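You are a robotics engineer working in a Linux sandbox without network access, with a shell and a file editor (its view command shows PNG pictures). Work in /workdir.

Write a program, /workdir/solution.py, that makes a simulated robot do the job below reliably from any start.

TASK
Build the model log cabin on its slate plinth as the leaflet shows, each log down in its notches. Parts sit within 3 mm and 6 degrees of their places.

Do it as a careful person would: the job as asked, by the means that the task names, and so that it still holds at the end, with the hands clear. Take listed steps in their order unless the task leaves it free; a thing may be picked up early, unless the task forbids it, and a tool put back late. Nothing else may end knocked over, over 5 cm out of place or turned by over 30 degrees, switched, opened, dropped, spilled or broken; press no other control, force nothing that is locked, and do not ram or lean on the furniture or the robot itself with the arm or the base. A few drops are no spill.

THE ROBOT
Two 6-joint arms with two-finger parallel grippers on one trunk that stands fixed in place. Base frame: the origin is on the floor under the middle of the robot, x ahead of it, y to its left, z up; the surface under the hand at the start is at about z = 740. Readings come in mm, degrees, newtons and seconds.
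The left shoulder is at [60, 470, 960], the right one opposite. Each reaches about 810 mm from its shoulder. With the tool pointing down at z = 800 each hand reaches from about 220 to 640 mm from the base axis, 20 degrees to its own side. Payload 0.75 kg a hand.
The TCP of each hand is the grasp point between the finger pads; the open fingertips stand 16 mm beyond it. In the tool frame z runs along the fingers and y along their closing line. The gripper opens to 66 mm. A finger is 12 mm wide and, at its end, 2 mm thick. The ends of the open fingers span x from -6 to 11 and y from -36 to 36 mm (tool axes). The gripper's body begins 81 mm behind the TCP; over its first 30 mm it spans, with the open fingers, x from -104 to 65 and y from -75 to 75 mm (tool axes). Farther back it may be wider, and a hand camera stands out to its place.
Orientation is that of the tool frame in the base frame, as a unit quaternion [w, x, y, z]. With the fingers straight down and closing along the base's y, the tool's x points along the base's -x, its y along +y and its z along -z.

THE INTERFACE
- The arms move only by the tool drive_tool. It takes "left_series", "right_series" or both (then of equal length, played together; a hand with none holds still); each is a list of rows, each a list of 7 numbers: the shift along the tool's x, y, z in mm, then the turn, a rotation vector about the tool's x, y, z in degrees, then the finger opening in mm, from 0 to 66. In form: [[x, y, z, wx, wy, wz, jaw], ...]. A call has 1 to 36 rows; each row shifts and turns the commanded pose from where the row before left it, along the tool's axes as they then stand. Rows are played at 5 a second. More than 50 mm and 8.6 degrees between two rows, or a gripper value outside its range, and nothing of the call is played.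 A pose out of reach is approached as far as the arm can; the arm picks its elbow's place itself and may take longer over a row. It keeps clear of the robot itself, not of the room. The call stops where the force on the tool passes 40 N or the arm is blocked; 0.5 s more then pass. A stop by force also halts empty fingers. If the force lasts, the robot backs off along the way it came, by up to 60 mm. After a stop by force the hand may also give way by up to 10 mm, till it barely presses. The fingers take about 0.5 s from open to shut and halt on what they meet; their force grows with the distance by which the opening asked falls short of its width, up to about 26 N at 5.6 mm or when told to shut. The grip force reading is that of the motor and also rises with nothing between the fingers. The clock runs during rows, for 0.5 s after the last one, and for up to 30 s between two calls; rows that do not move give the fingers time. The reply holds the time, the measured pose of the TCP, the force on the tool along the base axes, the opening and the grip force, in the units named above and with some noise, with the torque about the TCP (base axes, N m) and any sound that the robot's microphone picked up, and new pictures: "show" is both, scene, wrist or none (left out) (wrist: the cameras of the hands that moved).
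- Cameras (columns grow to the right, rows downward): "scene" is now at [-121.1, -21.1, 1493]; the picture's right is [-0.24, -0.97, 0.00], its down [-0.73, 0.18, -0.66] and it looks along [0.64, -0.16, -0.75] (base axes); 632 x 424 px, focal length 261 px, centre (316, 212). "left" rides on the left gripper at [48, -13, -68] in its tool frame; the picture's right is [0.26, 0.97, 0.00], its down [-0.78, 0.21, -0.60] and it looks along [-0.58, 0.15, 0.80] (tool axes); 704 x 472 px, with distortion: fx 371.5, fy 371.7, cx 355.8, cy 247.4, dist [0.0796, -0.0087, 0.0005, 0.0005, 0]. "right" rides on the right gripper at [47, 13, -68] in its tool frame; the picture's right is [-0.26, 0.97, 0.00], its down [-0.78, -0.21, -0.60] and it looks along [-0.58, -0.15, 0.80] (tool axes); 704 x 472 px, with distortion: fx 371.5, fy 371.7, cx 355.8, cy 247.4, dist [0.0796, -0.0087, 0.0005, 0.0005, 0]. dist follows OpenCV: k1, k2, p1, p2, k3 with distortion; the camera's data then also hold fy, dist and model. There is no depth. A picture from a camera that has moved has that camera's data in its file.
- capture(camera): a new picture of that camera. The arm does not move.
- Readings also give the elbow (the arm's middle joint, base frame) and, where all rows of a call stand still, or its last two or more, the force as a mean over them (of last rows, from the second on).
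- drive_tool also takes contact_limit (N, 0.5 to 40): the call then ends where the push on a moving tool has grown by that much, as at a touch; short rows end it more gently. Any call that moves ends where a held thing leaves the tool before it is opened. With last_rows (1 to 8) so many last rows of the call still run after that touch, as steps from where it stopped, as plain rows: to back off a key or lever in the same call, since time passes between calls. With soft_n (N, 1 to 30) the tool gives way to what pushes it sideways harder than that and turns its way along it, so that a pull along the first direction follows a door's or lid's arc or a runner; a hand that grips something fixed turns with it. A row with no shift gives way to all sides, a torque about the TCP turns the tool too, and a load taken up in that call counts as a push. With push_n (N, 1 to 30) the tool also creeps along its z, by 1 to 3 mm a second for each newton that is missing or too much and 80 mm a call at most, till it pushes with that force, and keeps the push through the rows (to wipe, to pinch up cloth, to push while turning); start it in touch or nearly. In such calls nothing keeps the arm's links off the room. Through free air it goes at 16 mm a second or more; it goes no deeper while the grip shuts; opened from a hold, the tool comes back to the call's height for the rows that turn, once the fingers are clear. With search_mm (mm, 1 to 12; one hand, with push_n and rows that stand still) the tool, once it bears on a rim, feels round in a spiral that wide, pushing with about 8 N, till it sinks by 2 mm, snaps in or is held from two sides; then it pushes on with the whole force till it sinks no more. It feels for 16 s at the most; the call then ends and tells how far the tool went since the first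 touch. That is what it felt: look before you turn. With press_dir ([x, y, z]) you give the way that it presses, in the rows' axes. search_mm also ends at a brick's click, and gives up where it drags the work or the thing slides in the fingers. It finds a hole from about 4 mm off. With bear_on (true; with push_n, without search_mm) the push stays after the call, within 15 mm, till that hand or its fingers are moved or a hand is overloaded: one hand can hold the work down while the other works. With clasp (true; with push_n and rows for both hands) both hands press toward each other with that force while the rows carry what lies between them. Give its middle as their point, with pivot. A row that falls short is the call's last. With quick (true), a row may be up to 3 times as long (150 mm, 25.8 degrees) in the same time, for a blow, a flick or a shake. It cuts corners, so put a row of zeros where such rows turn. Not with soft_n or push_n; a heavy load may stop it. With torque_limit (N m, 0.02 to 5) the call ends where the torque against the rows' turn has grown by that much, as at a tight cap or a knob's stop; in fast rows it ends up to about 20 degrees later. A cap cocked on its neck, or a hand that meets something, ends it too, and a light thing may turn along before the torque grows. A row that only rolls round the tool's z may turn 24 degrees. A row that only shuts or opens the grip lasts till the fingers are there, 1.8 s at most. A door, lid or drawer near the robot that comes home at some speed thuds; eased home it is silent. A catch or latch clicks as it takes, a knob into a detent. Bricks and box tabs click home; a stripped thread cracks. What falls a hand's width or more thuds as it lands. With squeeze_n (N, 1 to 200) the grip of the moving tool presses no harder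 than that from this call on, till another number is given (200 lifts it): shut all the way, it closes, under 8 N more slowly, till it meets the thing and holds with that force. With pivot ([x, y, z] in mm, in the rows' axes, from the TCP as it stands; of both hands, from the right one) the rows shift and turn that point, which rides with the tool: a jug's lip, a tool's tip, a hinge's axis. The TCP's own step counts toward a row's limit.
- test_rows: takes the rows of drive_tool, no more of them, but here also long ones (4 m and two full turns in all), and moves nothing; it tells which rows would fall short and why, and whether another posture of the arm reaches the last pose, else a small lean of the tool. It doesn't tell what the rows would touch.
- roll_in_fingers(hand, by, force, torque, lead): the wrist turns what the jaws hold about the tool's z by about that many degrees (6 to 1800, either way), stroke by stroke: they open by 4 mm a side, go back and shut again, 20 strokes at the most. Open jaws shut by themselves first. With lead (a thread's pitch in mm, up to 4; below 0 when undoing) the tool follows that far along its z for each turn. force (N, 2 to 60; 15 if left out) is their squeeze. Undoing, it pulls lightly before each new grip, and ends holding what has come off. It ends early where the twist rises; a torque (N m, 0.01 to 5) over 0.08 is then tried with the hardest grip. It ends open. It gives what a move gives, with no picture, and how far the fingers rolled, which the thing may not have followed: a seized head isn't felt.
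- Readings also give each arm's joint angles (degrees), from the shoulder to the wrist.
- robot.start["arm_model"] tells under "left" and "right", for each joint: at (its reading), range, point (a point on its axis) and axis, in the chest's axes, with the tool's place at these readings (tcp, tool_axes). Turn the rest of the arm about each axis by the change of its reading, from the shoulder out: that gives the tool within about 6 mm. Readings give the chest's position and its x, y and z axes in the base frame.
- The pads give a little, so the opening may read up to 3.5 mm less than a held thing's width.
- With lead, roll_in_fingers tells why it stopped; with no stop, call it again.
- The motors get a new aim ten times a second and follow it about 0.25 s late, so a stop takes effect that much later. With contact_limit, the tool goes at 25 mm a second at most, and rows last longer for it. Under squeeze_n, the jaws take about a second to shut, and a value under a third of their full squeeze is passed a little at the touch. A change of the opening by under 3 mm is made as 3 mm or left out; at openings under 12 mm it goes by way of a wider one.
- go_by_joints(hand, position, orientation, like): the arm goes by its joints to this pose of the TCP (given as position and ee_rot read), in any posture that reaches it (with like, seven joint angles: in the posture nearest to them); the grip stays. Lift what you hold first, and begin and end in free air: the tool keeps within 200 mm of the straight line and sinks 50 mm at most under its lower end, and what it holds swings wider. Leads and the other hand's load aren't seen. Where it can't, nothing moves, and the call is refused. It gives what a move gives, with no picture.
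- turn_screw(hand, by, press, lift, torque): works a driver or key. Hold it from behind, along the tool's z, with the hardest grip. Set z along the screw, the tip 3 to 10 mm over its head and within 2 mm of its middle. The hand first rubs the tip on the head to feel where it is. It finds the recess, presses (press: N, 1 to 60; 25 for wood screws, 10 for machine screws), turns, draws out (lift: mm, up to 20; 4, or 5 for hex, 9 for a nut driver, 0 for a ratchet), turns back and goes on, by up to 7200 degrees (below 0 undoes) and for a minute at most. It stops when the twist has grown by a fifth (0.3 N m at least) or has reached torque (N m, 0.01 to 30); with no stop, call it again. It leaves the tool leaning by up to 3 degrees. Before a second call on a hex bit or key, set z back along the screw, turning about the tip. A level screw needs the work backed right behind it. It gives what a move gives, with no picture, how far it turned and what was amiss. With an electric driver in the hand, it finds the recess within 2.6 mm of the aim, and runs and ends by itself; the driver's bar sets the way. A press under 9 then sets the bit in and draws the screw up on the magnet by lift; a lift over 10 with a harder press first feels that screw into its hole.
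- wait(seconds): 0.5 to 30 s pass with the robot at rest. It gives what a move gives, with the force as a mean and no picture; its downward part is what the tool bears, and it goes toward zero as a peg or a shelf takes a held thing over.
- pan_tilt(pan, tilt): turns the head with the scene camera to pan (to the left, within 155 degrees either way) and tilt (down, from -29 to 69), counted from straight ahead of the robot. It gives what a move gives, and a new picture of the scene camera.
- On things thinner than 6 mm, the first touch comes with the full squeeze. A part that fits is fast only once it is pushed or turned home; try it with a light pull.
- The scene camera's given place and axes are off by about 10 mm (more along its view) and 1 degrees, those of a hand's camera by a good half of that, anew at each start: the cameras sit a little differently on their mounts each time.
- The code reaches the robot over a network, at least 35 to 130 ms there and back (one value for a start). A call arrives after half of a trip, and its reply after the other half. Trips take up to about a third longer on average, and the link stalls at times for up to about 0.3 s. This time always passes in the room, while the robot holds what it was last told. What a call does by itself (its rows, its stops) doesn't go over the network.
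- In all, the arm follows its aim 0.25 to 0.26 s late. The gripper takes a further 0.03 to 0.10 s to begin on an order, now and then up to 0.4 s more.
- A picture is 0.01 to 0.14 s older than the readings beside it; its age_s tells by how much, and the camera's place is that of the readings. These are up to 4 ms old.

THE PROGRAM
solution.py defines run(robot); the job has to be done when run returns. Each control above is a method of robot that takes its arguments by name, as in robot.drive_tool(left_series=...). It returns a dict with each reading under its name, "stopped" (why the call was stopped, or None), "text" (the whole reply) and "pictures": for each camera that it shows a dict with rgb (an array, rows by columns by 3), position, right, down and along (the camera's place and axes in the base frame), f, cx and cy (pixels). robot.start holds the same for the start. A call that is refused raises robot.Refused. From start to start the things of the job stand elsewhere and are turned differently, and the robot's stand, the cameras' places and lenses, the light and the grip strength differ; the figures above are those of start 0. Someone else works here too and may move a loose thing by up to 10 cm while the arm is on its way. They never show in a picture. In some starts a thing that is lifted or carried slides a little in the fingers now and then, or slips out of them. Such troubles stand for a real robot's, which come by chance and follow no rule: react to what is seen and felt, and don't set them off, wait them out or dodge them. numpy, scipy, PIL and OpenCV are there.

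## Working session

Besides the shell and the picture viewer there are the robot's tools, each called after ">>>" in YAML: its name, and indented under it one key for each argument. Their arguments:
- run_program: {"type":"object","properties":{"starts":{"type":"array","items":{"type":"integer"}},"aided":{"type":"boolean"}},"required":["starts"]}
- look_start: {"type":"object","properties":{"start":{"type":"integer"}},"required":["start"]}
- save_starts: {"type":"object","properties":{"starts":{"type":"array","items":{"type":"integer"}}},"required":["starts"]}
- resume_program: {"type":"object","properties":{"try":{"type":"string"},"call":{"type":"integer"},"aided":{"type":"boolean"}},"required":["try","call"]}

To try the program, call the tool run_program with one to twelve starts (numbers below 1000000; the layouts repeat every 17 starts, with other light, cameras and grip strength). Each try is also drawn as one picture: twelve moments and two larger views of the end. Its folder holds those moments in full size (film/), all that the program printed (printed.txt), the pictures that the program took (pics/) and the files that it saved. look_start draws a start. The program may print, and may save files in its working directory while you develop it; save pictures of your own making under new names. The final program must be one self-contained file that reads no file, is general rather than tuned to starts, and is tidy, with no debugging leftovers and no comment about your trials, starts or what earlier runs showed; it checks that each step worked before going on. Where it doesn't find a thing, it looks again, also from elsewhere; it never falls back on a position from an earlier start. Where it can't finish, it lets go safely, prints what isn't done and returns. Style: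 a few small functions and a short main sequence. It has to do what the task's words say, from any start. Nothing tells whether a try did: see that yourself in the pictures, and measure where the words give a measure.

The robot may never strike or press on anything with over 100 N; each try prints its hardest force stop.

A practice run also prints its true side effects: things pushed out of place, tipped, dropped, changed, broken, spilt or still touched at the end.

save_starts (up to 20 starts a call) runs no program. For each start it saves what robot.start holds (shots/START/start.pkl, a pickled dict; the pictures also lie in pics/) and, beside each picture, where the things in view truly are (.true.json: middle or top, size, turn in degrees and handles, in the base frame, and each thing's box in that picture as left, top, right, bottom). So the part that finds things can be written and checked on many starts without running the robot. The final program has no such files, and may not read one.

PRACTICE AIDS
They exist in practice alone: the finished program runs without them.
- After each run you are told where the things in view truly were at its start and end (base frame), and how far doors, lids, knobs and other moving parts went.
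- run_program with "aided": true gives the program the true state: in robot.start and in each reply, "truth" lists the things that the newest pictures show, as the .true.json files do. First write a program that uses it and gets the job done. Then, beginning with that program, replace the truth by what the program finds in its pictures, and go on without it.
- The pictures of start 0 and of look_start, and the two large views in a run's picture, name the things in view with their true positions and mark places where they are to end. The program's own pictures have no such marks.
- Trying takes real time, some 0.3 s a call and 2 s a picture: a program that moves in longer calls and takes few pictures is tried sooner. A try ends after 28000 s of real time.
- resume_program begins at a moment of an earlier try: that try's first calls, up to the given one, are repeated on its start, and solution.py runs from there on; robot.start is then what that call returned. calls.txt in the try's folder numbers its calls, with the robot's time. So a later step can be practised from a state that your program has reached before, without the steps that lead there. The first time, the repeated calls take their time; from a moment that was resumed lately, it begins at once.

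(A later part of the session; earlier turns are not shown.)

```bash
cd /workdir/src; cat d_pictures.py e_bench.py
```

```text
# ---------------------------------------------------------------- pictures

TINTS = unit(np.exp(PAINT[:, [0, 0, 1]] * [1, 0, -1]))
STEADY = [.5, .5, .5, .15, .15, .15]  # how far a calibrated camera may be from where it is reckoned
ARM_DOUBT = [15, 15, 15, 1, 1, 1, .1, 3, 3, 3, 3, 3, .3, .3, .3, .4, .4, .3]
RANDOM = np.random.default_rng(0)


class Thing:
    """Something on the table, at pose T."""

    def __init__(self, kind, T):
        self.kind, self.T, self.error = kind, T, np.zeros(6)

    @property
    def middle(self):
        return apply(self.T, (self.kind.low + self.kind.high) / 2)

    def distance(self, points, far=60):
        """How far the points are from it; beyond far, only roughly."""
        p = apply(inv(self.T), points).astype(np.float32)
        d = np.maximum(self.kind.low - p, p - self.kind.high).max(-1)
        d[d < far] = np.maximum(d[d < far], self.kind.distances(p[d < far]).min(1))
        return d


def camera_pose(picture):
    axes = np.array([picture['right'], picture['down'], picture['along']]).T
    return pose(picture['position'], Rotation.from_matrix(axes).as_matrix())


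def hues(rgb):
    level = np.log(np.maximum(rgb, 0) + 4)
    return level[..., :2] - level[..., 1:]


def white_balance(rgb):
    """Gains for red, green and blue that give the table, the trays, the logs and the slate their usual colours."""
    rgb = rgb[(rgb[..., 0] > 70) & (rgb[..., 0] < 245)]
    hue, casts = hues(rgb), np.arange(-.2, .2, .005)
    counts = [np.histogram2d(*(hue - usual).T, casts)[0] for usual in (PAINT[WOOD, :2], (.155, .248), (.45, .315), (-.06, .045))]
    score = sum(weight * np.log(cv2.GaussianBlur(n, (0, 0), 2) + len(hue) / 1e5) for weight, n in zip((2, 1, 1, 1), counts))
    tint = casts[np.array(np.unravel_index(score.argmax(), score.shape))] + .0025
    gains, wood = np.exp([-tint[0], 0, tint[1]]), norm(hue - tint - PAINT[WOOD, :2], axis=1) < .12
    return (gains * PAINT[WOOD, 3] / np.median(rgb[wood, 0] * gains[0])).astype(np.float32)


def cast(scene, rays):
    """Depth, paint and normal of what the rays meet first among (shape, pose in the camera's frame) pairs."""
    depth, paint, normal = np.full(len(rays), 1e4), np.full(len(rays), WOOD), np.zeros((len(rays), 3))
    for shape, T in scene:
        corners = apply(T, shape.corners)
        flat = corners[:, :2] / np.maximum(corners[:, 2:], .1)
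        k = np.flatnonzero(((rays[:, :2] > flat.min(0)) & (rays[:, :2] < flat.max(0))).all(1))
        if len(k) and corners[:, 2].max() > 5:
            d, m, n = shape.cast(T, rays[k])
            nearer = d < depth[k]
            depth[k[nearer]], paint[k[nearer]], normal[k[nearer]] = d[nearer], m[nearer], n[nearer]
    return depth, paint, normal


class View:
    """A hand camera's picture without its distortion and colour cast. error is how far the camera was from where it
    is reckoned, and by how many pixels outlines look swollen."""

    def __init__(self, picture, arm, other):
        self.arm, self.q, self.tool, self.load, self.error = arm, arm.q, arm.pose, arm.load, np.zeros(7)
        self.f, self.centre = np.array([picture['f'], picture['fy']]), np.array([picture['cx'], picture['cy']]) - .5
        self.size = picture['rgb'].shape[1::-1]
        K = np.c_[np.diag([*self.f, 0])[:, :2], [*self.centre, 1]]
        maps = cv2.initUndistortRectifyMap(K, np.array(picture['dist']), None, K, self.size, cv2.CV_32F)
        self.rgb = cv2.remap(picture['rgb'] * arm.balance, *maps, cv2.INTER_CUBIC, borderMode=cv2.BORDER_REPLICATE)
        inside = cv2.remap(np.ones(self.size[::-1], np.uint8), *maps, cv2.INTER_NEAREST)
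        self.valid = cv2.erode(inside, np.ones((9, 9)), borderValue=0) > 0
        self.fingers, self.neighbour = ([Thing(FINGERS[s], a.pose @ pose(s * a.gap / 2 * Y)) for s in FINGERS]
                                        for a in (arm, other))
        self.neighbour.append(Thing(PALM, other.pose))

    @property
    def T(self):
        return nudge(self.arm.camera(self.q, self.arm.error), self.error)

    def rides(self, thing):
        return thing is self.load or thing in self.fingers

    def scene(self, things):
        """Shape and pose in the camera's frame for these things and for the hands."""
        into = inv(self.T), inv(self.tool @ self.arm.eye)
        return {t: (t.kind, into[self.rides(t)] @ t.T) for t in [*things, *self.fingers, *self.neighbour]}

    def pixels(self, p):
        return p[..., :2] / np.maximum(p[..., 2:], 1e-3) * self.f + self.centre

    def rays(self, uv):
        return np.c_[(uv - self.centre) / self.f, np.ones(len(uv))]

    def at(self, image, uv):
        """Looks pixels up in an image that covers the picture at any scale."""
        k = np.clip((uv + .5) * (image.shape[1] / self.size[0]), 0, [image.shape[1] - 1, image.shape[0] - 1]).astype(int)
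        return image[k[..., 1], k[..., 0]]

    @cached_property
    def likeness(self):
        """For each pixel, at half scale, the paints that it could show, as bits."""
        rgb = cv2.resize(cv2.GaussianBlur(self.rgb, (0, 0), .8), None, fx=.5, fy=.5, interpolation=cv2.INTER_AREA)
        off = norm(hues(rgb)[..., None, :] - PAINT[:, :2], axis=-1) / PAINT[:, 2]
        cost = off ** 2 / 2 + 2 * np.log(PAINT[:, 2])
        light = rgb.max(2, keepdims=True) / PAINT[:, 3]
        like = (cost < cost[..., :BLACK].min(2, keepdims=True) + 1.5) & (off < 4) & (light > .25)
        like[..., [WHITE, PAPER]] &= light[..., [WHITE, PAPER]] > .6
        like[..., [SLATE, GREY]] &= light[..., [SLATE, GREY]] < 1.5
        like[..., PAPER] = cv2.morphologyEx(like[..., PAPER].astype(np.uint8), cv2.MORPH_CLOSE, np.ones((25, 25)))
        like[..., BLACK] = light[..., BLACK] < 2
        return like @ (1 << np.arange(len(PAINT)))

    def outline(self, thing, scene):
        """Where the thing's edges should show: points in the camera's frame, outward normals in the picture, and the
        paints inside and outside."""
        shape, T = scene[thing]
        points, ways = apply(T, shape.edges[0]), shape.edges[1] @ T[:3, :3].T
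        k = np.flatnonzero((points[:, 2] > 20) & (points[:, 2] < 520) & self.at(self.valid, self.pixels(points)))
        k = k[cast(scene.values() if len(k) else [], points[k] / points[k, 2:])[0] > points[k, 2] - .5]
        points, uv = points[k], self.pixels(points[k])
        along = self.pixels(points + ways[k]) - uv
        out = unit(along[:, ::-1] * [1, -1])
        probes = cast(scene.values() if len(k) else [], self.rays(np.vstack([uv + s * out for s in (-.3, .3, -2.5, 2.5)])))
        depth, paint, normal = (np.array(np.split(a, 4)) for a in probes)
        same = paint[0] == paint[1]
        level = (normal[[0, 0, 1]] * normal[[1, 2, 3]]).sum(2) > .8
        faint = same & (level[0] & (np.abs(depth[0] - depth[1]) < 4) | ~level[1] | ~level[2])
        good = (~faint & (paint[:2] == paint[2:]).all(0) & (paint != MASK).all(0)
                & (norm(along, axis=1) * points[:, 2] > .3 * self.f[0]))
        flip = depth[1] < depth[0]
        out[flip] *= -1
        return points[good], out[good], *np.where(flip, paint[1::-1], paint[:2])[:, good]

    def edges(self, uv, out, inner, outer, reach):
        """The best edges between these paints along each normal: offsets in pixels and merits from 0 to 1."""
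        steps = np.arange(-reach - 4, reach + 5.)
        line, across = uv[:, None] + steps[:, None] * out[:, None], out[:, None, ::-1] * [1, -1]
        rgb = sum(cv2.remap(self.rgb, (line + s * across).astype(np.float32), None, cv2.INTER_LINEAR,
                            borderMode=cv2.BORDER_REPLICATE) for s in (-1.3, 0, 1.3)) / 3
        tint = TINTS[inner] - TINTS[outer] * (TINTS[inner] * TINTS[outer]).sum(1, keepdims=True)
        by_hue = ((norm(tint, axis=1) > .08) & (inner != BLACK) & (outer != BLACK))[:, None]
        axis = np.where(by_hue, tint / np.maximum((tint ** 2).sum(1, keepdims=True), 1e-6), 3 ** -.5)
        signal = np.einsum('nsc,nc->ns', rgb, axis)
        inside, outside = (rgb[:, :-6] + rgb[:, 1:-5]) / 2, (rgb[:, 5:-1] + rgb[:, 6:]) / 2
        light = np.maximum(norm(inside, axis=2), norm(outside, axis=2) * ~by_hue)
        drop, contrast = signal[:, 2:-4] - signal[:, 4:-2], np.log(PAINT[inner, 3:] / PAINT[outer, 3:])
        drop = np.where(by_hue, drop, np.where(np.abs(contrast) > .8, drop * np.sign(contrast), np.abs(drop)))
        strength = (np.maximum(drop, 0) / (light + 30) / np.where(by_hue, .25, .08)) ** 2
        like = [np.exp(-((hues(side) - PAINT[m, None, :2]) ** 2).sum(2) / (8 * PAINT[m, 2:3] ** 2))
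                for side, m in ((inside, inner), (outside, outer))]
        left, middle, right = drop[:, :-2], drop[:, 1:-1], drop[:, 2:]
        peak = (middle > left) & (middle >= right)
        merit = (strength / (1 + strength) * like[0] * (.2 + .8 * like[1]))[:, 1:-1] * peak
        offsets = steps[4:-4] + peak * .5 * (left - right) / np.minimum(left - 2 * middle + right, -1e-6)
        best = np.argsort(-merit, axis=1)[:, :4]
        return np.take_along_axis(offsets, best, 1), np.take_along_axis(merit, best, 1)


class Sighting:
    """The edges found near a thing's outline in one view, and how the outline moves with each unknown."""

    def __init__(self, view, thing, scene, reach):
        points, out, inner, outer = view.outline(thing, scene)
        self.view, self.thing, self.clear = view, thing, inner != outer
        if self.clear.sum() < 4:
            return
        self.offsets, self.merits = view.edges(view.pixels(points), out, inner, outer, reach)
        self.offsets -= view.error[6] * self.clear[:, None]
        camera = thing.T @ inv(scene[thing][1])
        slope = out * view.f / points[:, 2:]
        slope = np.c_[slope, -(slope * points[:, :2]).sum(1) / points[:, 2]] @ camera[:3, :3].T
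        own, seen = (np.c_[slope, np.radians(np.cross(apply(camera, points) - T[:3, 3], slope))] for T in (thing.T, camera))
        self.slopes = {thing: own, view: np.c_[-seen * (not view.rides(thing)), self.clear]}

    def match(self, expected, width):
        """Blends the edges near the expected offsets; returns the offsets found and how sure each is."""
        weights = self.merits * np.exp(-(self.offsets - expected[:, None]) ** 2 / (2 * width ** 2))
        total = weights.sum(1)
        return (weights * self.offsets).sum(1) / (total + 1e-9), total / (total + .15)


def doubt(spread, axes=np.eye(3)):
    """The weight matrix for errors of this spread; the first six are shifts along and turns about these axes."""
    into = np.eye(len(spread))
    into[:6, :6] = np.kron(np.eye(2), axes)
    return into @ np.diag(np.power(spread, -2.)) @ into.T


def fit(views, things, unknowns, passes, only=None):
    """Corrects the unknowns (things, views or arms, each with its doubt) so that the things' outlines fall on edges in
    the views. Each pass is a series of ever narrower search widths. Returns the share of each outline found."""
    ends = np.cumsum([len(u.error) for u in unknowns])
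    columns = {u: np.arange(end - len(u.error), end) for u, end in zip(unknowns, ends)}
    for thing in things:
        thing.error = np.zeros(6)
    for widths in passes:
        sightings = sight(views, things, only or things, int(2.5 * widths[0] + 2))
        for s in sightings:
            used = [u for u in s.slopes if u in unknowns]
            s.columns = np.concatenate([np.zeros(0, int), *(columns[u] for u in used)])
            s.J = np.hstack([np.zeros((len(s.clear), 0)), *(s.slopes[u] for u in used)])
        step = solve_edges(sightings, block_diag(*unknowns.values()), np.concatenate([u.error for u in unknowns]), widths)
        for u in unknowns:
            u.error = u.error + step[columns[u]]
            if isinstance(u, Thing):
                u.T = nudge(u.T, step[columns[u]])
    found = {thing: [] for thing in things}
    for s in sightings:
        found[s.thing] += list(s.match(s.J @ step[s.columns], 1.5)[1][s.clear])
    return {thing: sum(sure) / max(len(sure), 20) for thing, sure in found.items()}


def sight(views, things, wanted, reach):
    sightings = []
    for view in views:
        scene, arm = view.scene(things), view.arm
        sway = 100 * offset(arm.camera(view.q, arm.error + .01 * np.eye(18)), arm.camera(view.q, arm.error))
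        for s in (Sighting(view, thing, scene, reach) for thing in wanted):
            if s.clear.sum() >= 4:
                s.slopes[arm] = s.slopes[view][:, :6] @ sway.T
                sightings.append(s)
    return sightings


def solve_edges(sightings, prior, errors, widths):
    step = np.zeros(len(errors))
    for width in np.repeat(widths, 4):
        H, pull = prior.copy(), -prior @ errors
        for s in sightings:
            found, sure = s.match(s.J @ step[s.columns], width)
            weighted = s.J.T * sure * np.where(s.clear, 1, .3 * (width < 3)) / (2 * width) ** 2
            H[np.ix_(s.columns, s.columns)] += weighted @ s.J
            pull[s.columns] += weighted @ found
        step = np.linalg.solve(H, pull)
    return step


def climb(score, poses, spreads):
    """Random search for the best-scoring pose: ever fewer of these poses are improved by ever smaller steps."""
    for k, spread in enumerate(spreads):
        best = poses[np.argsort(-score(poses))[:max(40 >> k, 3)]]
        tries = np.tile(best, (10 + 90 // len(best), 1, 1))
        steps = RANDOM.normal(0, .85, (len(tries), 6)) ** 3 * spread
        steps[:, :3] = steps[:, :1] * tries[:, :3, 0] + steps[:, 1:2] * np.cross(Z, tries[:, :3, 0]) + steps[:, 2:3] * Z
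        tries[len(best):] = nudge(tries, steps)[len(best):]
        poses = tries[score(tries).reshape(-1, len(best)).argmax(0) * len(best) + np.arange(len(best))]
    return poses[score(poses).argmax()]


class Canvas:
    """A view's colours, set against what the known things would show there."""

    def __init__(self, view, things):
        self.view, self.T, self.eye = view, view.T, view.T[:3, 3]
        grid = np.dstack(np.meshgrid(*(np.arange(.5, n, 4) for n in view.size)))
        self.rays, self.likeness = view.rays(grid.reshape(-1, 2)), view.at(view.likeness, grid)
        depth, paint, _ = cast(view.scene(things).values(), self.rays)
        self.depth, self.paint = depth.reshape(grid.shape[:2]) * view.at(view.valid, grid), paint.reshape(grid.shape[:2])

    def cover(self, thing):
        """The cells in which a new thing would show, with its depth and paint there."""
        depth, paint, _ = cast([(thing.kind, inv(self.T) @ thing.T)], self.rays)
        nearer = depth < self.depth.ravel()
        return nearer.reshape(self.depth.shape), depth[nearer], paint[nearer]

    def add(self, thing):
        cells, depth, paint = self.cover(thing)
        self.depth[cells], self.paint[cells] = depth, paint

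    def gain(self, thing):
        """For each paint, the number of cells that a new thing would account for, less those that speak against it."""
        cells, _, paint = self.cover(thing)
        return np.bincount(paint, np.where(self.likeness[cells] >> paint & 1, self.paint[cells] != paint, -1), len(PAINT))

    def blobs(self, paint):
        """Patches of this paint over the work area that nothing known accounts for, each as rays in the base frame."""
        rays = self.rays @ self.T[:3, :3].T
        spots = meet(self.eye, rays, TABLE + 30)
        ahead = (rays[:, 2] < -.2) & (spots[:, 0] > 170) & (spots[:, 0] < 800) & (np.abs(spots[:, 1]) < 850)
        known = (self.paint == paint) | (self.paint == PAPER) | (self.depth < 110)
        free = (cv2.dilate(known.astype(np.uint8), np.ones((3, 3))) == 0) & ahead.reshape(known.shape)
        count, labels = cv2.connectedComponents((free & self.likeness >> paint).astype(np.uint8), connectivity=4)
        return [rays[labels.ravel() == k] for k in 1 + np.argsort(-np.bincount(labels.ravel(), minlength=count)[1:])[:8]]

    def prospect(self, place):
        """How well the surroundings of a place show."""
        p = apply(inv(self.T), place + np.vstack([lathe(20, [0]), lathe(60, [0])]))
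        return np.mean((self.view.at(self.depth, self.view.pixels(p)) > np.abs(p[:, 2] - 30)) * 100 / norm(p, axis=1))

    def votes(self, kind, poses):
        """A quick stand-in for gain, for many poses of a kind at once."""
        points, normals, paints = (a[:120] for a in kind.skin)
        T = (inv(self.T) @ poses).astype(np.float32)
        p = apply(T, points)
        uv = self.view.pixels(p)
        facing = np.maximum(-(unit(p) * (normals @ np.swapaxes(T[:, :3, :3], 1, 2))).sum(2), 0)
        facing *= ((p[..., 2] > 10) & (p[..., 2] < self.view.at(self.depth, uv) + 6)) / np.maximum(p[..., 2] / 300, 1) ** 2
        right = self.view.at(self.view.likeness, uv) >> paints & 1
        return (facing * np.where(right, self.view.at(self.paint, uv) != paints, -1)).sum(1)


# ---------------------------------------------------------------- the bench: what is known, and moving about in it

ROOM = [Thing(Shape([(WOOD, box(2000, 2000, (0, TABLE)))]), np.eye(4)),
        Thing(Shape([(MASK, box((-400, 152), 800, (0, 835))),
                     *((MASK, lathe(r, (835, z)) + (60, y, 0)) for y in (470, -470) for r, z in ((104, 846), (66, 915)))]), np.eye(4))]
UNSEEN = Thing(Shape([(MASK, box(2000, 2000, (0, 880))), (MASK, box((560, 2000), 2000, (0, 1030)))]), np.eye(4))
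GAZES = [(lean, rot(rot(way * Z) @ (lean * X)) @ rot(spin * Z) @ rot(180 * Y)) for spin in range(0, 360, 30)
         for lean, way in [(0, 0), *itertools.product((20, 40), range(0, 360, 45))]]


class Bench:
    """The two arms and the things known to be on the table; built maps the steps done to their parts."""

    def __init__(self, robot):
        self.robot, self.arms = robot, [Arm(robot, 'right'), Arm(robot, 'left')]
        self.things, self.built, self.room = [], {}, [*ROOM, UNSEEN]

    def other(self, arm):
        return self.arms[arm is self.arms[0]]

    def all(self, kind):
        return [thing for thing in self.things if thing.kind is kind]

    @property
    def plinth(self):
        return self.all(PLINTH)[0]

    def gaps(self, arm, q, jaw, loaded=False, things=None):
        """For each posture, how far the arm stays from each thing."""
        centres, radii = arm.balls(q, jaw, loaded)
        return np.stack([(thing.distance(centres, radii + 15) - radii).min(-1)
                         for thing in (things or self.things) + self.room if thing is not arm.load], -1)

    def leeway(self, arm, q):
        """For each posture, how far the arm and its load stay from the nearest thing or from the other arm."""
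        other = self.other(arm)
        aside = between(*arm.balls(q, arm.jaw, True), *other.balls(other.q, other.gap, True))
        return np.minimum(self.gaps(arm, q, arm.jaw, True).min(-1), aside)

    def route(self, arm, goal):
        """Postures that lead to the goal with room to spare, as low as may be."""
        up = np.array([0, -1, 0, 0, 1, 0])
        ways = [[arm.aim + rise * up, *by, goal + rise * up, goal] for by in ([], [arm.home]) for rise in (0, 5, 10, 16, 24, 34)]
        need = min(14, self.leeway(arm, np.array([arm.aim, goal])).min() - 1)
        for way in ways:
            if self.leeway(arm, np.array(arm.ramp(way, 15))).min() > need:
                return way
        raise Failed(f'no clear way for the {arm.name} arm')

    def travel(self, arm, goal):
        """Moves an arm to a posture; the other one goes home first if it is in the way."""
        other = self.other(arm)
        near = between(*arm.balls(np.linspace(arm.aim, goal, 8), 66), *other.balls(other.q, 66)).min() < 90
        if near and not other.load and norm(other.aim - other.home) > 1:
            other.move(self.route(other, other.home))
        arm.move(self.route(arm, goal))

    def snap(self, arm):
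        picture = self.robot.capture(camera=arm.name)['pictures'][arm.name]
        if len(arm.colours) < 6:
            arm.colours.append(cv2.blur(picture['rgb'].astype(np.float32), (5, 5))[::5, ::5])
            arm.balance = white_balance(np.vstack(arm.colours))
        return View(picture, arm, self.other(arm))

    def viewpoint(self, arm, target, distance, side):
        """The cost and posture of the best look at the target from that far, as nearly as may be from that side."""
        leans, turns = map(np.array, zip(*GAZES))
        sight_line = arm.eye[:3, :3] @ unit(np.array([0, -.27, 1]))
        q = arm.solve(pose(target - turns @ (arm.eye[:3, 3] + distance * sight_line), turns))
        cost = (strain(q) / 2 + leans / 25 + np.abs(q - arm.q).max(1) / 300
                + 25 * (1 + turns @ sight_line @ unit(np.asarray(side))))
        k = np.argsort(cost)[:80]
        cost[k] += 100 * (self.gaps(arm, q[k], 66, True).min(1) < 16)
        return cost[k].min(), q[k[cost[k].argmin()]]

    def look(self, target, distance, side, arms=None):
        """A list with one view of the target, or with none if no arm gets there."""
        (cost, q), arm = min(((self.viewpoint(a, target, distance, side), a) for a in arms or self.arms), key=lambda o: o[0][0])
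        if cost > 100:
            return []
        arm.jaw = arm.jaw if arm.load else 66.
        self.travel(arm, q)
        return [self.snap(arm)]


def between(centres, radii, other_centres, other_radii):
    """The least distance between two sets of balls; the first may be a stack of sets."""
    d = cdist(centres.reshape(-1, 3), other_centres) - other_radii
    return (d.min(1).reshape(centres.shape[:-1]) - radii).min(-1)


def side(bearing, slant=22):
    return rot(bearing * Z) @ rot(slant * Y) @ Z
```

```bash
cd /workdir/src; cat f_finding.py g_planning.py
```

```text
# ---------------------------------------------------------------- finding things

LEVEL, FREE = np.array([1, 1, 1e-4, 1e-4, 1e-4, 1]), np.ones(6)
SEEN = .55  # the share of its outline that a thing must show


def fit_mount(view):
    """Finds how the camera sits on the hand from the fingers in its picture."""
    arm, gap = view.arm, norm(view.fingers[0].T[:3, 3] - view.fingers[1].T[:3, 3])
    both, fits, view.fingers = Shape(finger(1, gap) + finger(-1, gap)), [], []
    while len(fits) < 40 and (len(fits) < 6 or max(share for share, _ in fits) < .55):
        hand = Thing(both, pose(RANDOM.normal(0, 4 * bool(fits), 3)) @ view.tool)
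        fits.append((fit([view], [hand], {hand: doubt([8, 8, 8, .15, .15, .15])}, [(12, 8, 5), (4, 2, 1)])[hand], hand.T))
    arm.mount = inv(max(fits, key=lambda f: f[0])[1]) @ view.T


def guess(eye, ray, witnesses, kind, rest):
    """The pose on this ray from the eye in which the kind, resting that way, best suits the witnesses' colours."""
    def score(poses):
        astray = (unit(apply(poses, points[:60]) - eye) @ unit(ray)).max(1) < .9993
        return sum(canvas.votes(kind, poses) for canvas in witnesses) - 1e3 * astray
    n, points = 1200, kind.skin[0][kind.skin[2] == kind.paint]
    R = rot(RANDOM.uniform(0, 360, (n, 1)) * Z) @ rest
    floor = RANDOM.choice([TABLE, TRAY_TOP], n) - (kind.corners @ rest[2]).min() if kind.grips else TABLE
    spot = np.einsum('nij,nj->ni', R, RANDOM.choice(points, n))
    spreads = [LEVEL * [kind.size / 20, kind.size / 30, 0, 0, 0, 6] * s for s in (2, 1.5, 1, .6, .4, .25)]
    return climb(score, pose(meet(eye, ray, floor + spot[:, 2]) - spot, R), spreads + [FREE * s for s in (2, 2, 1) if kind.grips])


def settle(thing, within=2.5):
    """Makes a thing that is about level on the table or a tray lie exactly so; tells whether it is."""
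    kind = thing.kind
    ups = (kind.rests[:, None] @ kind.alike[:, :3, :3])[:, :, 2].reshape(-1, 3) @ thing.T[:3, :3].T
    T = nudge(thing.T, np.r_[0, 0, 0, np.degrees(np.cross(ups[ups[:, 2].argmax()], Z))])
    above = apply(T, kind.corners)[:, 2].min() - np.array([TABLE, TRAY_TOP]) if kind.grips else T[2, 3:] - TABLE
    T[2, 3] -= above[np.abs(above).argmin()]
    level = apart(kind, T, thing.T) < within
    thing.T = T if level else thing.T
    return level


def apart(kind, A, B):
    """How far a corner of the kind moves at most between two poses."""
    return norm(apply(A, kind.corners) - apply(B, kind.corners), axis=-1).max(-1)


def refit(thing, views, things, width=5):
    """Fits one thing to the views; returns the share of its outline that was found."""
    scene = [thing, *(t for t in things if t is not thing)]
    fit(views, scene, {thing: doubt(width * FREE)}, [(width, 4), (3, 2)], [thing])
    return fit(views, scene, {thing: doubt(3 * (LEVEL if settle(thing) else FREE))}, [(3, 1.2)], [thing])[thing]


def try_sides(thing, views, things, width=3):
    """Like refit, but also tries a log on its other sides."""
    fits = []
    for roll in thing.kind.rests if thing.kind in (LONG, SHORT) else [np.eye(3)]:
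        trial = Thing(thing.kind, thing.T @ pose(R=roll))
        fits.append((refit(trial, views, [t for t in things if t is not thing], width), trial.T))
    P('  sides', thing.kind.name, *['%.3f/%.2f' % (f[0], f[1][2, 2]) for f in fits]) ##
    share, thing.T = max(fits, key=lambda f: f[0] + .03 * f[1][2, 2] ** 4)
    return share


def overlap(thing, things):
    points = apply(thing.T, thing.kind.skin[0])
    return -min(np.percentile(t.distance(points), 3) for t in things if t is not thing)


def missing(things, kinds):
    return sum(kind.count for kind in kinds) - sum(thing.kind in kinds for thing in things)


def stands(thing):
    """The holder that an upright door or flagpole stands in."""
    return [Thing(STANDS[thing.kind], thing.T)] if thing.kind in STANDS and thing.T[2, 2] > .9 else []


def spot_things(views, things, kinds):
    """The things of these kinds that the views show besides the known ones."""
    canvases, found = [Canvas(view, things + ROOM[1:]) for view in views], []
    for paint, family in itertools.groupby(kinds, lambda kind: kind.paint):
        family, duds = list(family), []
        while missing(things + found, family) > 0 and len(duds) < 14:
            patches = [(canvas, rays, meet(canvas.eye, rays.mean(0), TABLE + 25))
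                       for canvas in canvases for rays in canvas.blobs(paint)]
            patches = [p for p in patches if sum(norm(p[2] - dud) < 40 for dud in duds) < 2]
            if not patches:
                break
            canvas, rays, place = max(patches, key=lambda p: len(p[1]) * RANDOM.uniform(.6, 1))
            witnesses = sorted(canvases, key=lambda c: -c.prospect(place) - 9 * (c is canvas))[:16 if paint == PAPER else 7]
            new = explain(canvas.eye, rays[int(len(rays) * RANDOM.uniform(.3, .7))], witnesses, family, things + found)
            new += [stand for thing in new for stand in stands(thing)]
            for thing, canvas in itertools.product(new, canvases):
                canvas.add(thing)
            found += new
            duds += [] if new else [place]
    return found


def explain(eye, ray, witnesses, kinds, things):
    """A list with the thing that lies on this ray, or with none if colours and outline bear none out."""
    def gain(thing, paint=slice(None)):
        return sum(c.gain(thing)[paint].sum() for c in witnesses)
    guesses = [Thing(kind, guess(eye, ray, witnesses, kind, rest))
               for kind in kinds for rest in kind.rests[:1 if kind in (LONG, SHORT) else None]]
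    guesses += [Thing(g.kind, pose(g.middle, rot(180 * Z)) @ pose(-g.middle) @ g.T) for g in guesses if g.kind in (PLINTH, ROOF)]
    bar = .6 * max(1, *map(gain, guesses))
    shares = {g: refit(g, [c.view for c in witnesses], things + stands(g), 3 + g.kind.size / 25)
              for g in guesses if gain(g) > bar and gain(g, g.kind.paint) > 0}
    P('  explain', *['| %s %d/%d %.2f %s %s' % (g.kind.name, gain(g), gain(g, g.kind.paint), shares[g], g.T[:3, 3].round(), g.T[2, :3]) for g in shares]) ##
    sound = [g for g in shares if shares[g] > SEEN - .1 and gain(g, g.kind.paint) > 0
             and (not g.kind.grips or overlap(g, things + ROOM) < 5)]
    return sorted(sound, key=lambda g: -gain(g) * shares[g] ** 2)[:1]


def calibrate(bench, views, passes):
    """Fits the arms' errors and all things to these views together."""
    things = {t: doubt(5 * (LEVEL if settle(t, 2.5 if t.kind.grips else np.inf) else FREE)) for t in bench.things if t.kind.count}
    unknowns = things | {v: doubt(STEADY + [.4]) for v in views} | {arm: doubt(ARM_DOUBT) for arm in bench.arms}
    return fit(views, bench.things, unknowns, passes)


def take_bearings(bench):
    """Finds the plinth, and from the views of it how each arm errs."""
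    for y in (-200, 200, -500, 500, -350, 0, 350):
        for first in spot_things(bench.look((430, y, TABLE), 400, side(180, 10)), [], [PLINTH]):
            views = [view for arm in bench.arms for bearing in (180, 270, 0, 90)
                     for view in bench.look(first.middle + 50 * side(bearing, 90), 380, side(bearing), [arm])]
            seen = {view: plinth.T for view in views for plinth in spot_things([view], [], [PLINTH])}
            poses = np.array([first.T, *seen.values()])
            plinth = Thing(PLINTH, min(poses, key=lambda T: apart(PLINTH, T, poses).sum()))
            settle(plinth, np.inf)
            views = [view for view in seen if apart(PLINTH, seen[view], plinth.T) < 75]
            P('bearings', [(v.arm.name, round(apart(PLINTH, seen[v], plinth.T))) for v in seen]) ##
            if len(views) > 3 and {view.arm for view in views} == set(bench.arms):
                for view in views:
                    view.error[:6] = offset(plinth.T @ inv(seen[view]) @ view.T, view.T)
                bench.things = [plinth]
                calibrate(bench, views, [(3,), (4, 2), (2, 1)])
                return views
    raise Failed('the plinth is not to be seen')


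def sweep(bench, number):
    """Views of the table on both sides of the plinth; each further sweep is wider and from other sides."""
    ys = np.clip(bench.plinth.T[1, 3] + np.linspace(-1, 1, 8 + number) * (420 + 80 * number), -800, 800)
    rows = [(270, 0, ys), (500 + 30 * number, 180, ys[::-1])]
    return [view for x, bearing, row in rows for k, y in enumerate(row)
            for view in bench.look((x, y, TABLE), 300, side(bearing + 40 * (-1) ** (k + number), 20 + 5 * number))]


def survey(bench, views=()):
    """Finds all loose things anew, looking again until the kit adds up."""
    known = [bench.plinth, *bench.built.values(), *(arm.load for arm in bench.arms if arm.load)]
    bench.room, bench.things, views = [*ROOM, UNSEEN], list(known), list(views)
    for number in range(4):
        views += sweep(bench, number)
        for _ in range(2):
            bench.things += spot_things(views, bench.things, KINDS)
            shares = calibrate(bench, views, [(5, 3), (2, 1.2)])
            P('survey', ' | '.join('%s %.2f' % (t.kind.name, shares[t]) for t in shares)) ##
            sure = [t for t in bench.things[len(known):] if shares[t] > SEEN and missing(bench.things, [t.kind]) >= 0
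                    and (t.kind.paint != LOG or shares[t] > .88 * np.median(list(shares.values())))]
            bench.things = known + sure + [stand for thing in sure for stand in stands(thing)]
            if not missing(bench.things, KINDS):
                break
        if not missing(bench.things, KINDS):
            break
    for log in sure:
        try_sides(log, sorted(views, key=lambda view: norm(view.T[:3, 3] - log.middle))[:6], bench.things)
    bench.room = ROOM


# ---------------------------------------------------------------- choosing grips

HOPELESS = 90.  # no plan may cost more


def crowding(gaps):
    return np.maximum(3 - gaps, 0) ** 2 / 3


def back(T, distance):
    return T @ pose(-distance * Z)


def raised(T, height):
    return pose(height * Z) @ T


def access(bench, arm, tools, jaws, things):
    """What it costs to work at each tool pose with the jaws that wide, among these things."""
    q = arm.solve(np.array([tools, back(tools, 25), back(tools, 60), raised(tools, 50)]))
    cost = strain(q).max(0) + 3 * (1 + tools[..., 2, 2])
    cost[(cost > 25) | (tools[..., 2, 2] > .3)] = np.inf
    for jaw in np.unique(jaws):
        k = np.isfinite(cost) & (jaws == jaw)
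        if k.any():
            cost[k] += crowding(np.min([bench.gaps(arm, p[k], jaw, things=things) for p in q[:3]], 0)).sum(-1)
    return cost


@cache
def passing(kind):
    """What it costs to take a part in each way (second and third index) out of each grip (first index)."""
    balls = np.array([hand_balls(width) for width in kind.widths])
    centres, radii = apply(kind.tools, balls[..., :3]), balls[0, :, 3]
    gaps = np.array([between(centres, radii, holder, radii) for holder in centres[0]])
    facing = np.einsum('gi,sti->gst', kind.tools[0, :, :3, 2], kind.tools[..., :3, 2])
    return np.where(gaps > 2, 8 + kind.costs + crowding(gaps - 5) + 2 * np.maximum(facing + .6, 0) ** 2, np.inf)


def prospects(bench, part, seat):
    """For each arm and grip, what it costs to get the part to its seat: at once, and by way of the other hand."""
    kind, things = part.kind, [t for t in bench.things if t is not part]
    direct = {arm: access(bench, arm, seat @ kind.tools, kind.widths + 8, things).min(0) for arm in bench.arms}
    onward = {arm: np.inf for arm in bench.arms}
    for _ in range(3):
        onward = {bench.other(arm): (passing(kind) + np.minimum(direct[arm], onward[arm])).min((1, 2)) for arm in bench.arms}
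    return direct, onward


def plan_pick(bench, parts, seat):
    """The best of these parts to pick, with the arm, the grip, the opening, the tool's pose in the part's frame, and
    the roll that the closing fingers will give a log."""
    kind, options = parts[0].kind, []
    cants = np.arange(-16, 17, 8) if kind in (LONG, SHORT) else np.zeros(1)
    rolls = turn(cants[:, None] * X)
    tools = rolls[:, None, None] @ kind.tools
    for part in parts:
        direct, onward = prospects(bench, part, seat)
        floor = Thing(ROOM[0].kind, pose((apply(part.T, kind.corners)[:, 2].min() - TABLE) * Z))
        things = [floor, *(t for t in bench.things if t is not part)]
        for arm, more in itertools.product(bench.arms, (16, 7)):
            cost = (access(bench, arm, part.T @ tools, kind.widths + more, things) + np.minimum(direct[arm], onward[arm])
                    + kind.costs + np.abs(cants)[:, None, None] / 4 + 14 / more)
            for k in zip(*np.unravel_index(np.argsort(cost, None)[:30], cost.shape)):
                options.append((cost[k], part, arm, k[2], kind.widths[k[2]] + more, tools[k], rolls[k[0]]))
    for cost, part, arm, grip, jaw, tool, roll in sorted(options, key=lambda o: o[0]):
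        if cost < HOPELESS and arm.allows([arm.solve(back(part.T @ tool, d)) for d in (60, 30, -3)]):
            P('plan', arm.name, kind.name, part.T[:3, 3], 'cost %.1f grip %d jaw %.0f' % (cost, grip, jaw), arm.solve(part.T @ tool), (part.T @ tool)[:3, 2]) ##
            return part, arm, grip, jaw, tool, roll
    raise Failed(f'there is no way to grip the {kind.name}')


def plan_pass(bench, giver, worth):
    """The giver's posture for handing its part over, the taker's grip, and the taker's pose in the part's frame."""
    taker, kind, options = bench.other(giver), giver.load.kind, []
    costs = passing(kind)[giver.grip] + worth
    places = pose(RANDOM.uniform((300, -90, 840), (420, 90, 1000), (4000, 3)), Rotation.random(4000, RANDOM).as_matrix())
    q = giver.solve(places)
    ease = (np.maximum(strain(q), strain(giver.solve(back(places, 50)))) + (places[:, 2, 3] - TABLE) / 40
            + np.abs(q - giver.q).max(1) / 100)
    k = np.argsort(ease)[:700]
    k = k[bench.gaps(giver, q[k], 50, True).min(1) > 20]
    for twin, grip in zip(*np.unravel_index(np.argsort(costs, None)[:16], costs.shape)):
        tools = places[k] @ giver.hold @ kind.tools[twin, grip]
        p = taker.solve(np.array([tools, back(tools, 90)]))
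        cost = costs[twin, grip] + ease[k] + strain(p).max(0) + np.abs(p[0] - taker.q).max(1) / 100 + np.ptp(p, axis=0).max(1) / 30
        options += [(cost[j], q[k[j]], p[:, j], grip, kind.tools[twin, grip]) for j in np.argsort(cost)[:20]]
    things = [t for t in bench.things if t is not giver.load]
    for cost, q, p, grip, tool in sorted(options, key=lambda o: o[0]):
        if cost < HOPELESS and bench.gaps(taker, p, 50, things=things).min() > 20:
            P('pass', 'cost %.1f grip %d' % (cost, grip), q, p[0], giver.tool(q)[:3, 3]) ##
            return q, grip, tool
    raise Failed(f'there is no way to hand the {kind.name} over')
```

```bash
cd /workdir/src; cat h_skills.py i_main.py x_rec.py build.py
```

```text
# ---------------------------------------------------------------- handling the parts

def steer(arm, goal, way, stride, within=np.inf, point=PAD, press=8):
    """Creeps along the way, in steps that shrink to the stride, till a point of the tool is at the goal and that nearly
    in line, or till the aim has run press mm ahead. Returns how far the tool stays short."""
    (ahead, off), owed = arm.to_go(goal, way, point), 0
    for _ in range(20):
        if owed > press or ahead < .25 * stride + .3 and norm(off[:3]) < within:
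            break
        step, before = np.clip(ahead, 0, max(stride, .35 * ahead)), ahead
        arm.creep(step * way, off, point)
        ahead, off = arm.to_go(goal, way, point)
        owed, within = max(owed + step + ahead - before, 0), within + .05 * (step < 1)
        P('    creep %.1f -> %.1f owed %.1f' % (step, ahead, owed), off) ##
    return ahead


def withdraw(arm, way, distance):
    """Moves away in a straight line, slowly at first."""
    start = arm.pose
    for d in (5, 14, distance):
        steer(arm, pose(d * way) @ start, way, d / 2 + 1)


def grasp(arm, part, grip, tool):
    """Goes in along the fingers, shuts them, and checks that they hold the part."""
    steer(arm, back(tool, 20), tool[:3, 2], 10, 2)
    short = steer(arm, tool, tool[:3, 2], 3, 1)
    if short < 4:
        arm.set_jaw(0)
    P('  gap', arm.gap, part.kind.widths[grip]) ##
    if not -4.5 < arm.gap - part.kind.widths[grip] < 3:
        let_go(arm, max(arm.gap, part.kind.widths[grip]) + 8)
        raise Failed(f'the fingers missed the {part.kind.name}')


def let_go(arm, jaw):
    arm.load = None
    arm.set_jaw(jaw)
    withdraw(arm, -arm.pose[:3, 2], 40)


def take_over(arm, part, grip, T):
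    """Notes that the arm now holds the part, whose pose is T or one that looks the same."""
    holds = inv(arm.pose) @ T @ part.kind.alike
    arm.load, arm.grip, arm.hold = part, grip, holds[apart(part.kind, holds, inv(part.kind.tools[0, grip])).argmin()]
    part.T = arm.pose @ arm.hold


def check_hold(bench, view):
    """Sees how the part sits in the fingers now."""
    arm, part = view.arm, view.load
    share = fit([view], bench.things, {part: doubt([5, .5, 2, 1.5, 4, 1], view.tool[:3, :3])}, [(10, 6), (4, 2), (1.2,)], [part])[part]
    P('  hold %.2f' % share, offset(inv(view.tool) @ part.T, arm.hold), 'vs nominal', offset(inv(view.tool) @ part.T, inv(part.kind.tools[0, arm.grip])), 'call', Rec.n) ##
    arm.hold = inv(view.tool) @ part.T


def pick(bench, parts, seat):
    """Picks one of these parts up; returns the arm that holds it."""
    for _ in range(4):
        part, arm, grip, arm.jaw, tool, roll = plan_pick(bench, parts, seat)
        bench.travel(arm, arm.solve(back(part.T @ tool, 60)))
        before = part.T
        if try_sides(part, [bench.snap(arm)], bench.things, 8) < SEEN:
            break
        P('  seen', offset(part.T, before), 'call', Rec.n) ##
        if apart(part.kind, part.T, before) < 6:
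            grasp(arm, part, grip, part.T @ tool)
            take_over(arm, part, grip, part.T @ roll)
            withdraw(arm, Z, 50)
            check_hold(bench, bench.snap(arm))
            return arm
    raise Failed(f'the {part.kind.name} is not where it was')


def hand_over(bench, giver, worth):
    """Passes the part to the other hand; returns that arm."""
    taker, part = bench.other(giver), giver.load
    posture, grip, tool = plan_pass(bench, giver, worth)
    bench.travel(giver, posture)
    check_hold(bench, bench.snap(giver))
    taker.jaw = part.kind.widths[grip] + 20
    bench.travel(taker, taker.solve(back(part.T @ tool, 90)))
    taker.move([taker.solve(back(part.T @ tool, 55))])
    seen = Thing(part.kind, part.T)
    share = fit([bench.snap(taker)], [seen], {seen: doubt([5, 5, 5, 2, 2, 2])}, [(16, 10), (6, 4), (2, 1.2)])[seen]
    P('  taker sees %.2f' % share, offset(seen.T, part.T), 'call', Rec.n) ##
    if share < .3:
        raise Failed(f'the {taker.name} hand does not see the {part.kind.name} in the other')
    grasp(taker, part, grip, seen.T @ tool)
    take_over(taker, part, grip, seen.T)
    let_go(giver, giver.gap + 20)
    bench.travel(giver, giver.home)
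    check_hold(bench, bench.snap(taker))
    return taker


def sighted(bench, view):
    """The shift that takes the cabin from where it is reckoned to where this view shows it."""
    reckoned, cabin = view.T, [bench.plinth, *bench.built.values()]
    shares = fit([view], bench.things, {view: doubt([1.5, 1.5, 1, .3, .3, .4, .2])}, [(6, 4), (3, 2), (1.2,)], cabin)
    P('  cabin', ['%.2f' % shares[t] for t in cabin], view.error) ##
    return reckoned @ inv(view.T)


def place(bench, arm, seat):
    """Sets the held part into its seat and lets go."""
    part, kind = arm.load, arm.load.kind
    jaw, things = kind.widths[arm.grip] + 8, [t for t in bench.things if t is not part]
    seat = seat @ kind.alike[access(bench, arm, seat @ kind.alike @ inv(arm.hold), jaw, things).argmin()]
    bench.travel(arm, arm.solve(raised(seat, kind.entry + 40) @ inv(arm.hold)))
    target = seat
    for height, stride in ((18, 6), (5, 3)):
        steer(arm, raised(target, kind.entry + height) @ inv(arm.hold), -Z, stride, 1.5, arm.hold[:3, 3])
        view = bench.snap(arm)
        target = sighted(bench, view) @ seat
        check_hold(bench, view)
        P('  target', offset(target, seat)) ##
    steer(arm, raised(target, kind.entry + 1) @ inv(arm.hold), -Z, 1.5, .5, arm.hold[:3, 3])
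    steer(arm, raised(target, kind.entry - 4) @ inv(arm.hold), -Z, 1.5, point=arm.hold[:3, 3], press=4)
    short = steer(arm, raised(target, -2) @ inv(arm.hold), -Z, 2, point=arm.hold[:3, 3], press=4) - 2
    P('  SHORT %.1f' % short) ##
    check_hold(bench, bench.snap(arm))
    let_go(arm, jaw)
    return seat


def inspect(bench, arm, part, seat):
    views = [bench.snap(arm)]
    for s in (1, -1):
        views += bench.look(part.middle, 200, Z + s * seat[:3, 1] + .3 * seat[:3, 0], [arm])
    unknowns = {part: doubt(3 * FREE)} | {view: doubt([1, 1, 1, .3, .3, .3, .2]) for view in views}
    shares = fit(views, bench.things, unknowns, [(6, 4), (3, 2), (1.2,)], [bench.plinth, part, *bench.built.values()])
    P('INSPECT', part.kind.name, '%.2f %.2f' % (shares[part], shares[bench.plinth]), offset(inv(bench.plinth.T) @ part.T, inv(bench.plinth.T) @ seat), 'apart %.1f' % apart(part.kind, part.T, seat), 'call', Rec.n) ##
    return apart(part.kind, part.T, seat) < 3


# ---------------------------------------------------------------- the job

def get_ready(bench):
    """Brings both arms home and finds how their cameras sit and tint."""
    for arm in bench.arms[::-1]:
        arm.jaw = 30.
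        arm.move([arm.home])
        arm.resync()
        fit_mount(bench.snap(arm))


def build(bench, step):
    kind, seat = STEPS[step][0], bench.plinth.T @ STEPS[step][1]
    P('STEP', step, kind.name, 'call', Rec.n, 'time', Rec.time, 'cpu %.0f' % time.process_time()) ##
    arm = pick(bench, [t for t in bench.all(kind) if t not in bench.built.values()], seat)
    part = arm.load
    direct, onward = prospects(bench, part, seat)
    while direct[arm][arm.grip] > onward[arm][arm.grip]:
        taker = bench.other(arm)
        arm = hand_over(bench, arm, np.minimum(direct[taker], onward[taker]))
    seat = place(bench, arm, seat)
    inspect(bench, arm, part, seat)
    bench.built[step] = part
    bench.travel(arm, arm.home)


def recover(bench):
    for arm in bench.arms:
        bench.travel(arm, arm.home)
        arm.resync()
    survey(bench)


def assemble(bench):
    for _ in range(4):
        try:
            for step in range(len(STEPS)):
                if step not in bench.built:
                    checkpoint(bench) ##
                    build(bench, step)
            return
        except Failed as trouble:
            P('TROUBLE', trouble, 'call', Rec.n) ##
            recover(bench)


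def run(robot):
    robot = Rec(robot) ##
    bench = Bench(robot)
    get_ready(bench)
    survey(bench, take_bearings(bench))
    assemble(bench)


import pickle, time, os, traceback
cv2.setNumThreads(1)
np.set_printoptions(suppress=True, linewidth=200, precision=2)
_OUT = None
def P(*a):
    global _OUT
    _OUT = _OUT or open('out.txt', 'w')
    print(*a, file=_OUT, flush=True)
class Rec:
    n = time = 0
    def __init__(s, robot):
        s.r = robot; s.start = robot.start; s.Refused = robot.Refused; s.f = open('rec.pkl', 'wb'); s.put('start', {}, s.start)
    def put(s, name, k, r):
        r = dict(r); r['pictures'] = {c: dict(p, rgb=cv2.imencode('.png', p['rgb'])[1]) for c, p in r.get('pictures', {}).items()}
        pickle.dump((name, k, r), s.f); s.f.flush()
    def __getattr__(s, name):
        def call(**k):
            r = getattr(s.r, name)(**k); Rec.n += 1; Rec.last = r; Rec.time = r.get('time', Rec.time); s.put(name, k, r); return r
        return call
NAMED = {k.name: k for k in KINDS + list(STANDS.values())}
class Pk(pickle.Pickler):
    def persistent_id(s, o):
        if isinstance(o, Kind): return o.name
        if isinstance(o, Rec): return 'robot'
        if o is ROOM: return 'room'
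        if isinstance(o, type) and o.__name__ in ('Bench', 'Arm', 'Thing', 'View'): return o.__name__
def checkpoint(bench):
    Pk(open('bench_%d.pkl' % Rec.n, 'wb')).dump(bench)
def restore(path, robot):
    u = type('U', (pickle.Unpickler,), dict(persistent_load=lambda s, k: (NAMED | dict(robot=robot, room=ROOM, Bench=Bench, Arm=Arm, Thing=Thing, View=View))[k]))
    return u(open(path, 'rb')).load()
"""build.py [final | extra files...]: concatenates the sources; lines ending in ## are dev-only."""
import sys,glob,os
os.chdir(os.path.dirname(os.path.abspath(__file__)))
s=''.join(open(f).read() for f in sorted(glob.glob('[a-w]_*.py')))
if sys.argv[1:]==['final']:
    s=''.join(l for l in s.splitlines(True) if not l.rstrip().endswith('##'))
elif sys.argv[1:2]==['resume']:
    s+=open('x_rec.py').read()+'''
def run(robot):
    Rec.n = %s
    assemble(restore('/workdir/runs/%s/bench_%s.pkl', Rec(robot)))
'''%(sys.argv[3],sys.argv[2],sys.argv[3])+''.join(open(f).read() for f in sys.argv[4:])
else:
    s+=''.join(open(f).read() for f in ['x_rec.py']+sys.argv[1:])
compile(s,'solution.py','exec');open('../solution.py','w').write(s);print(s.count('\n'),'lines')
```

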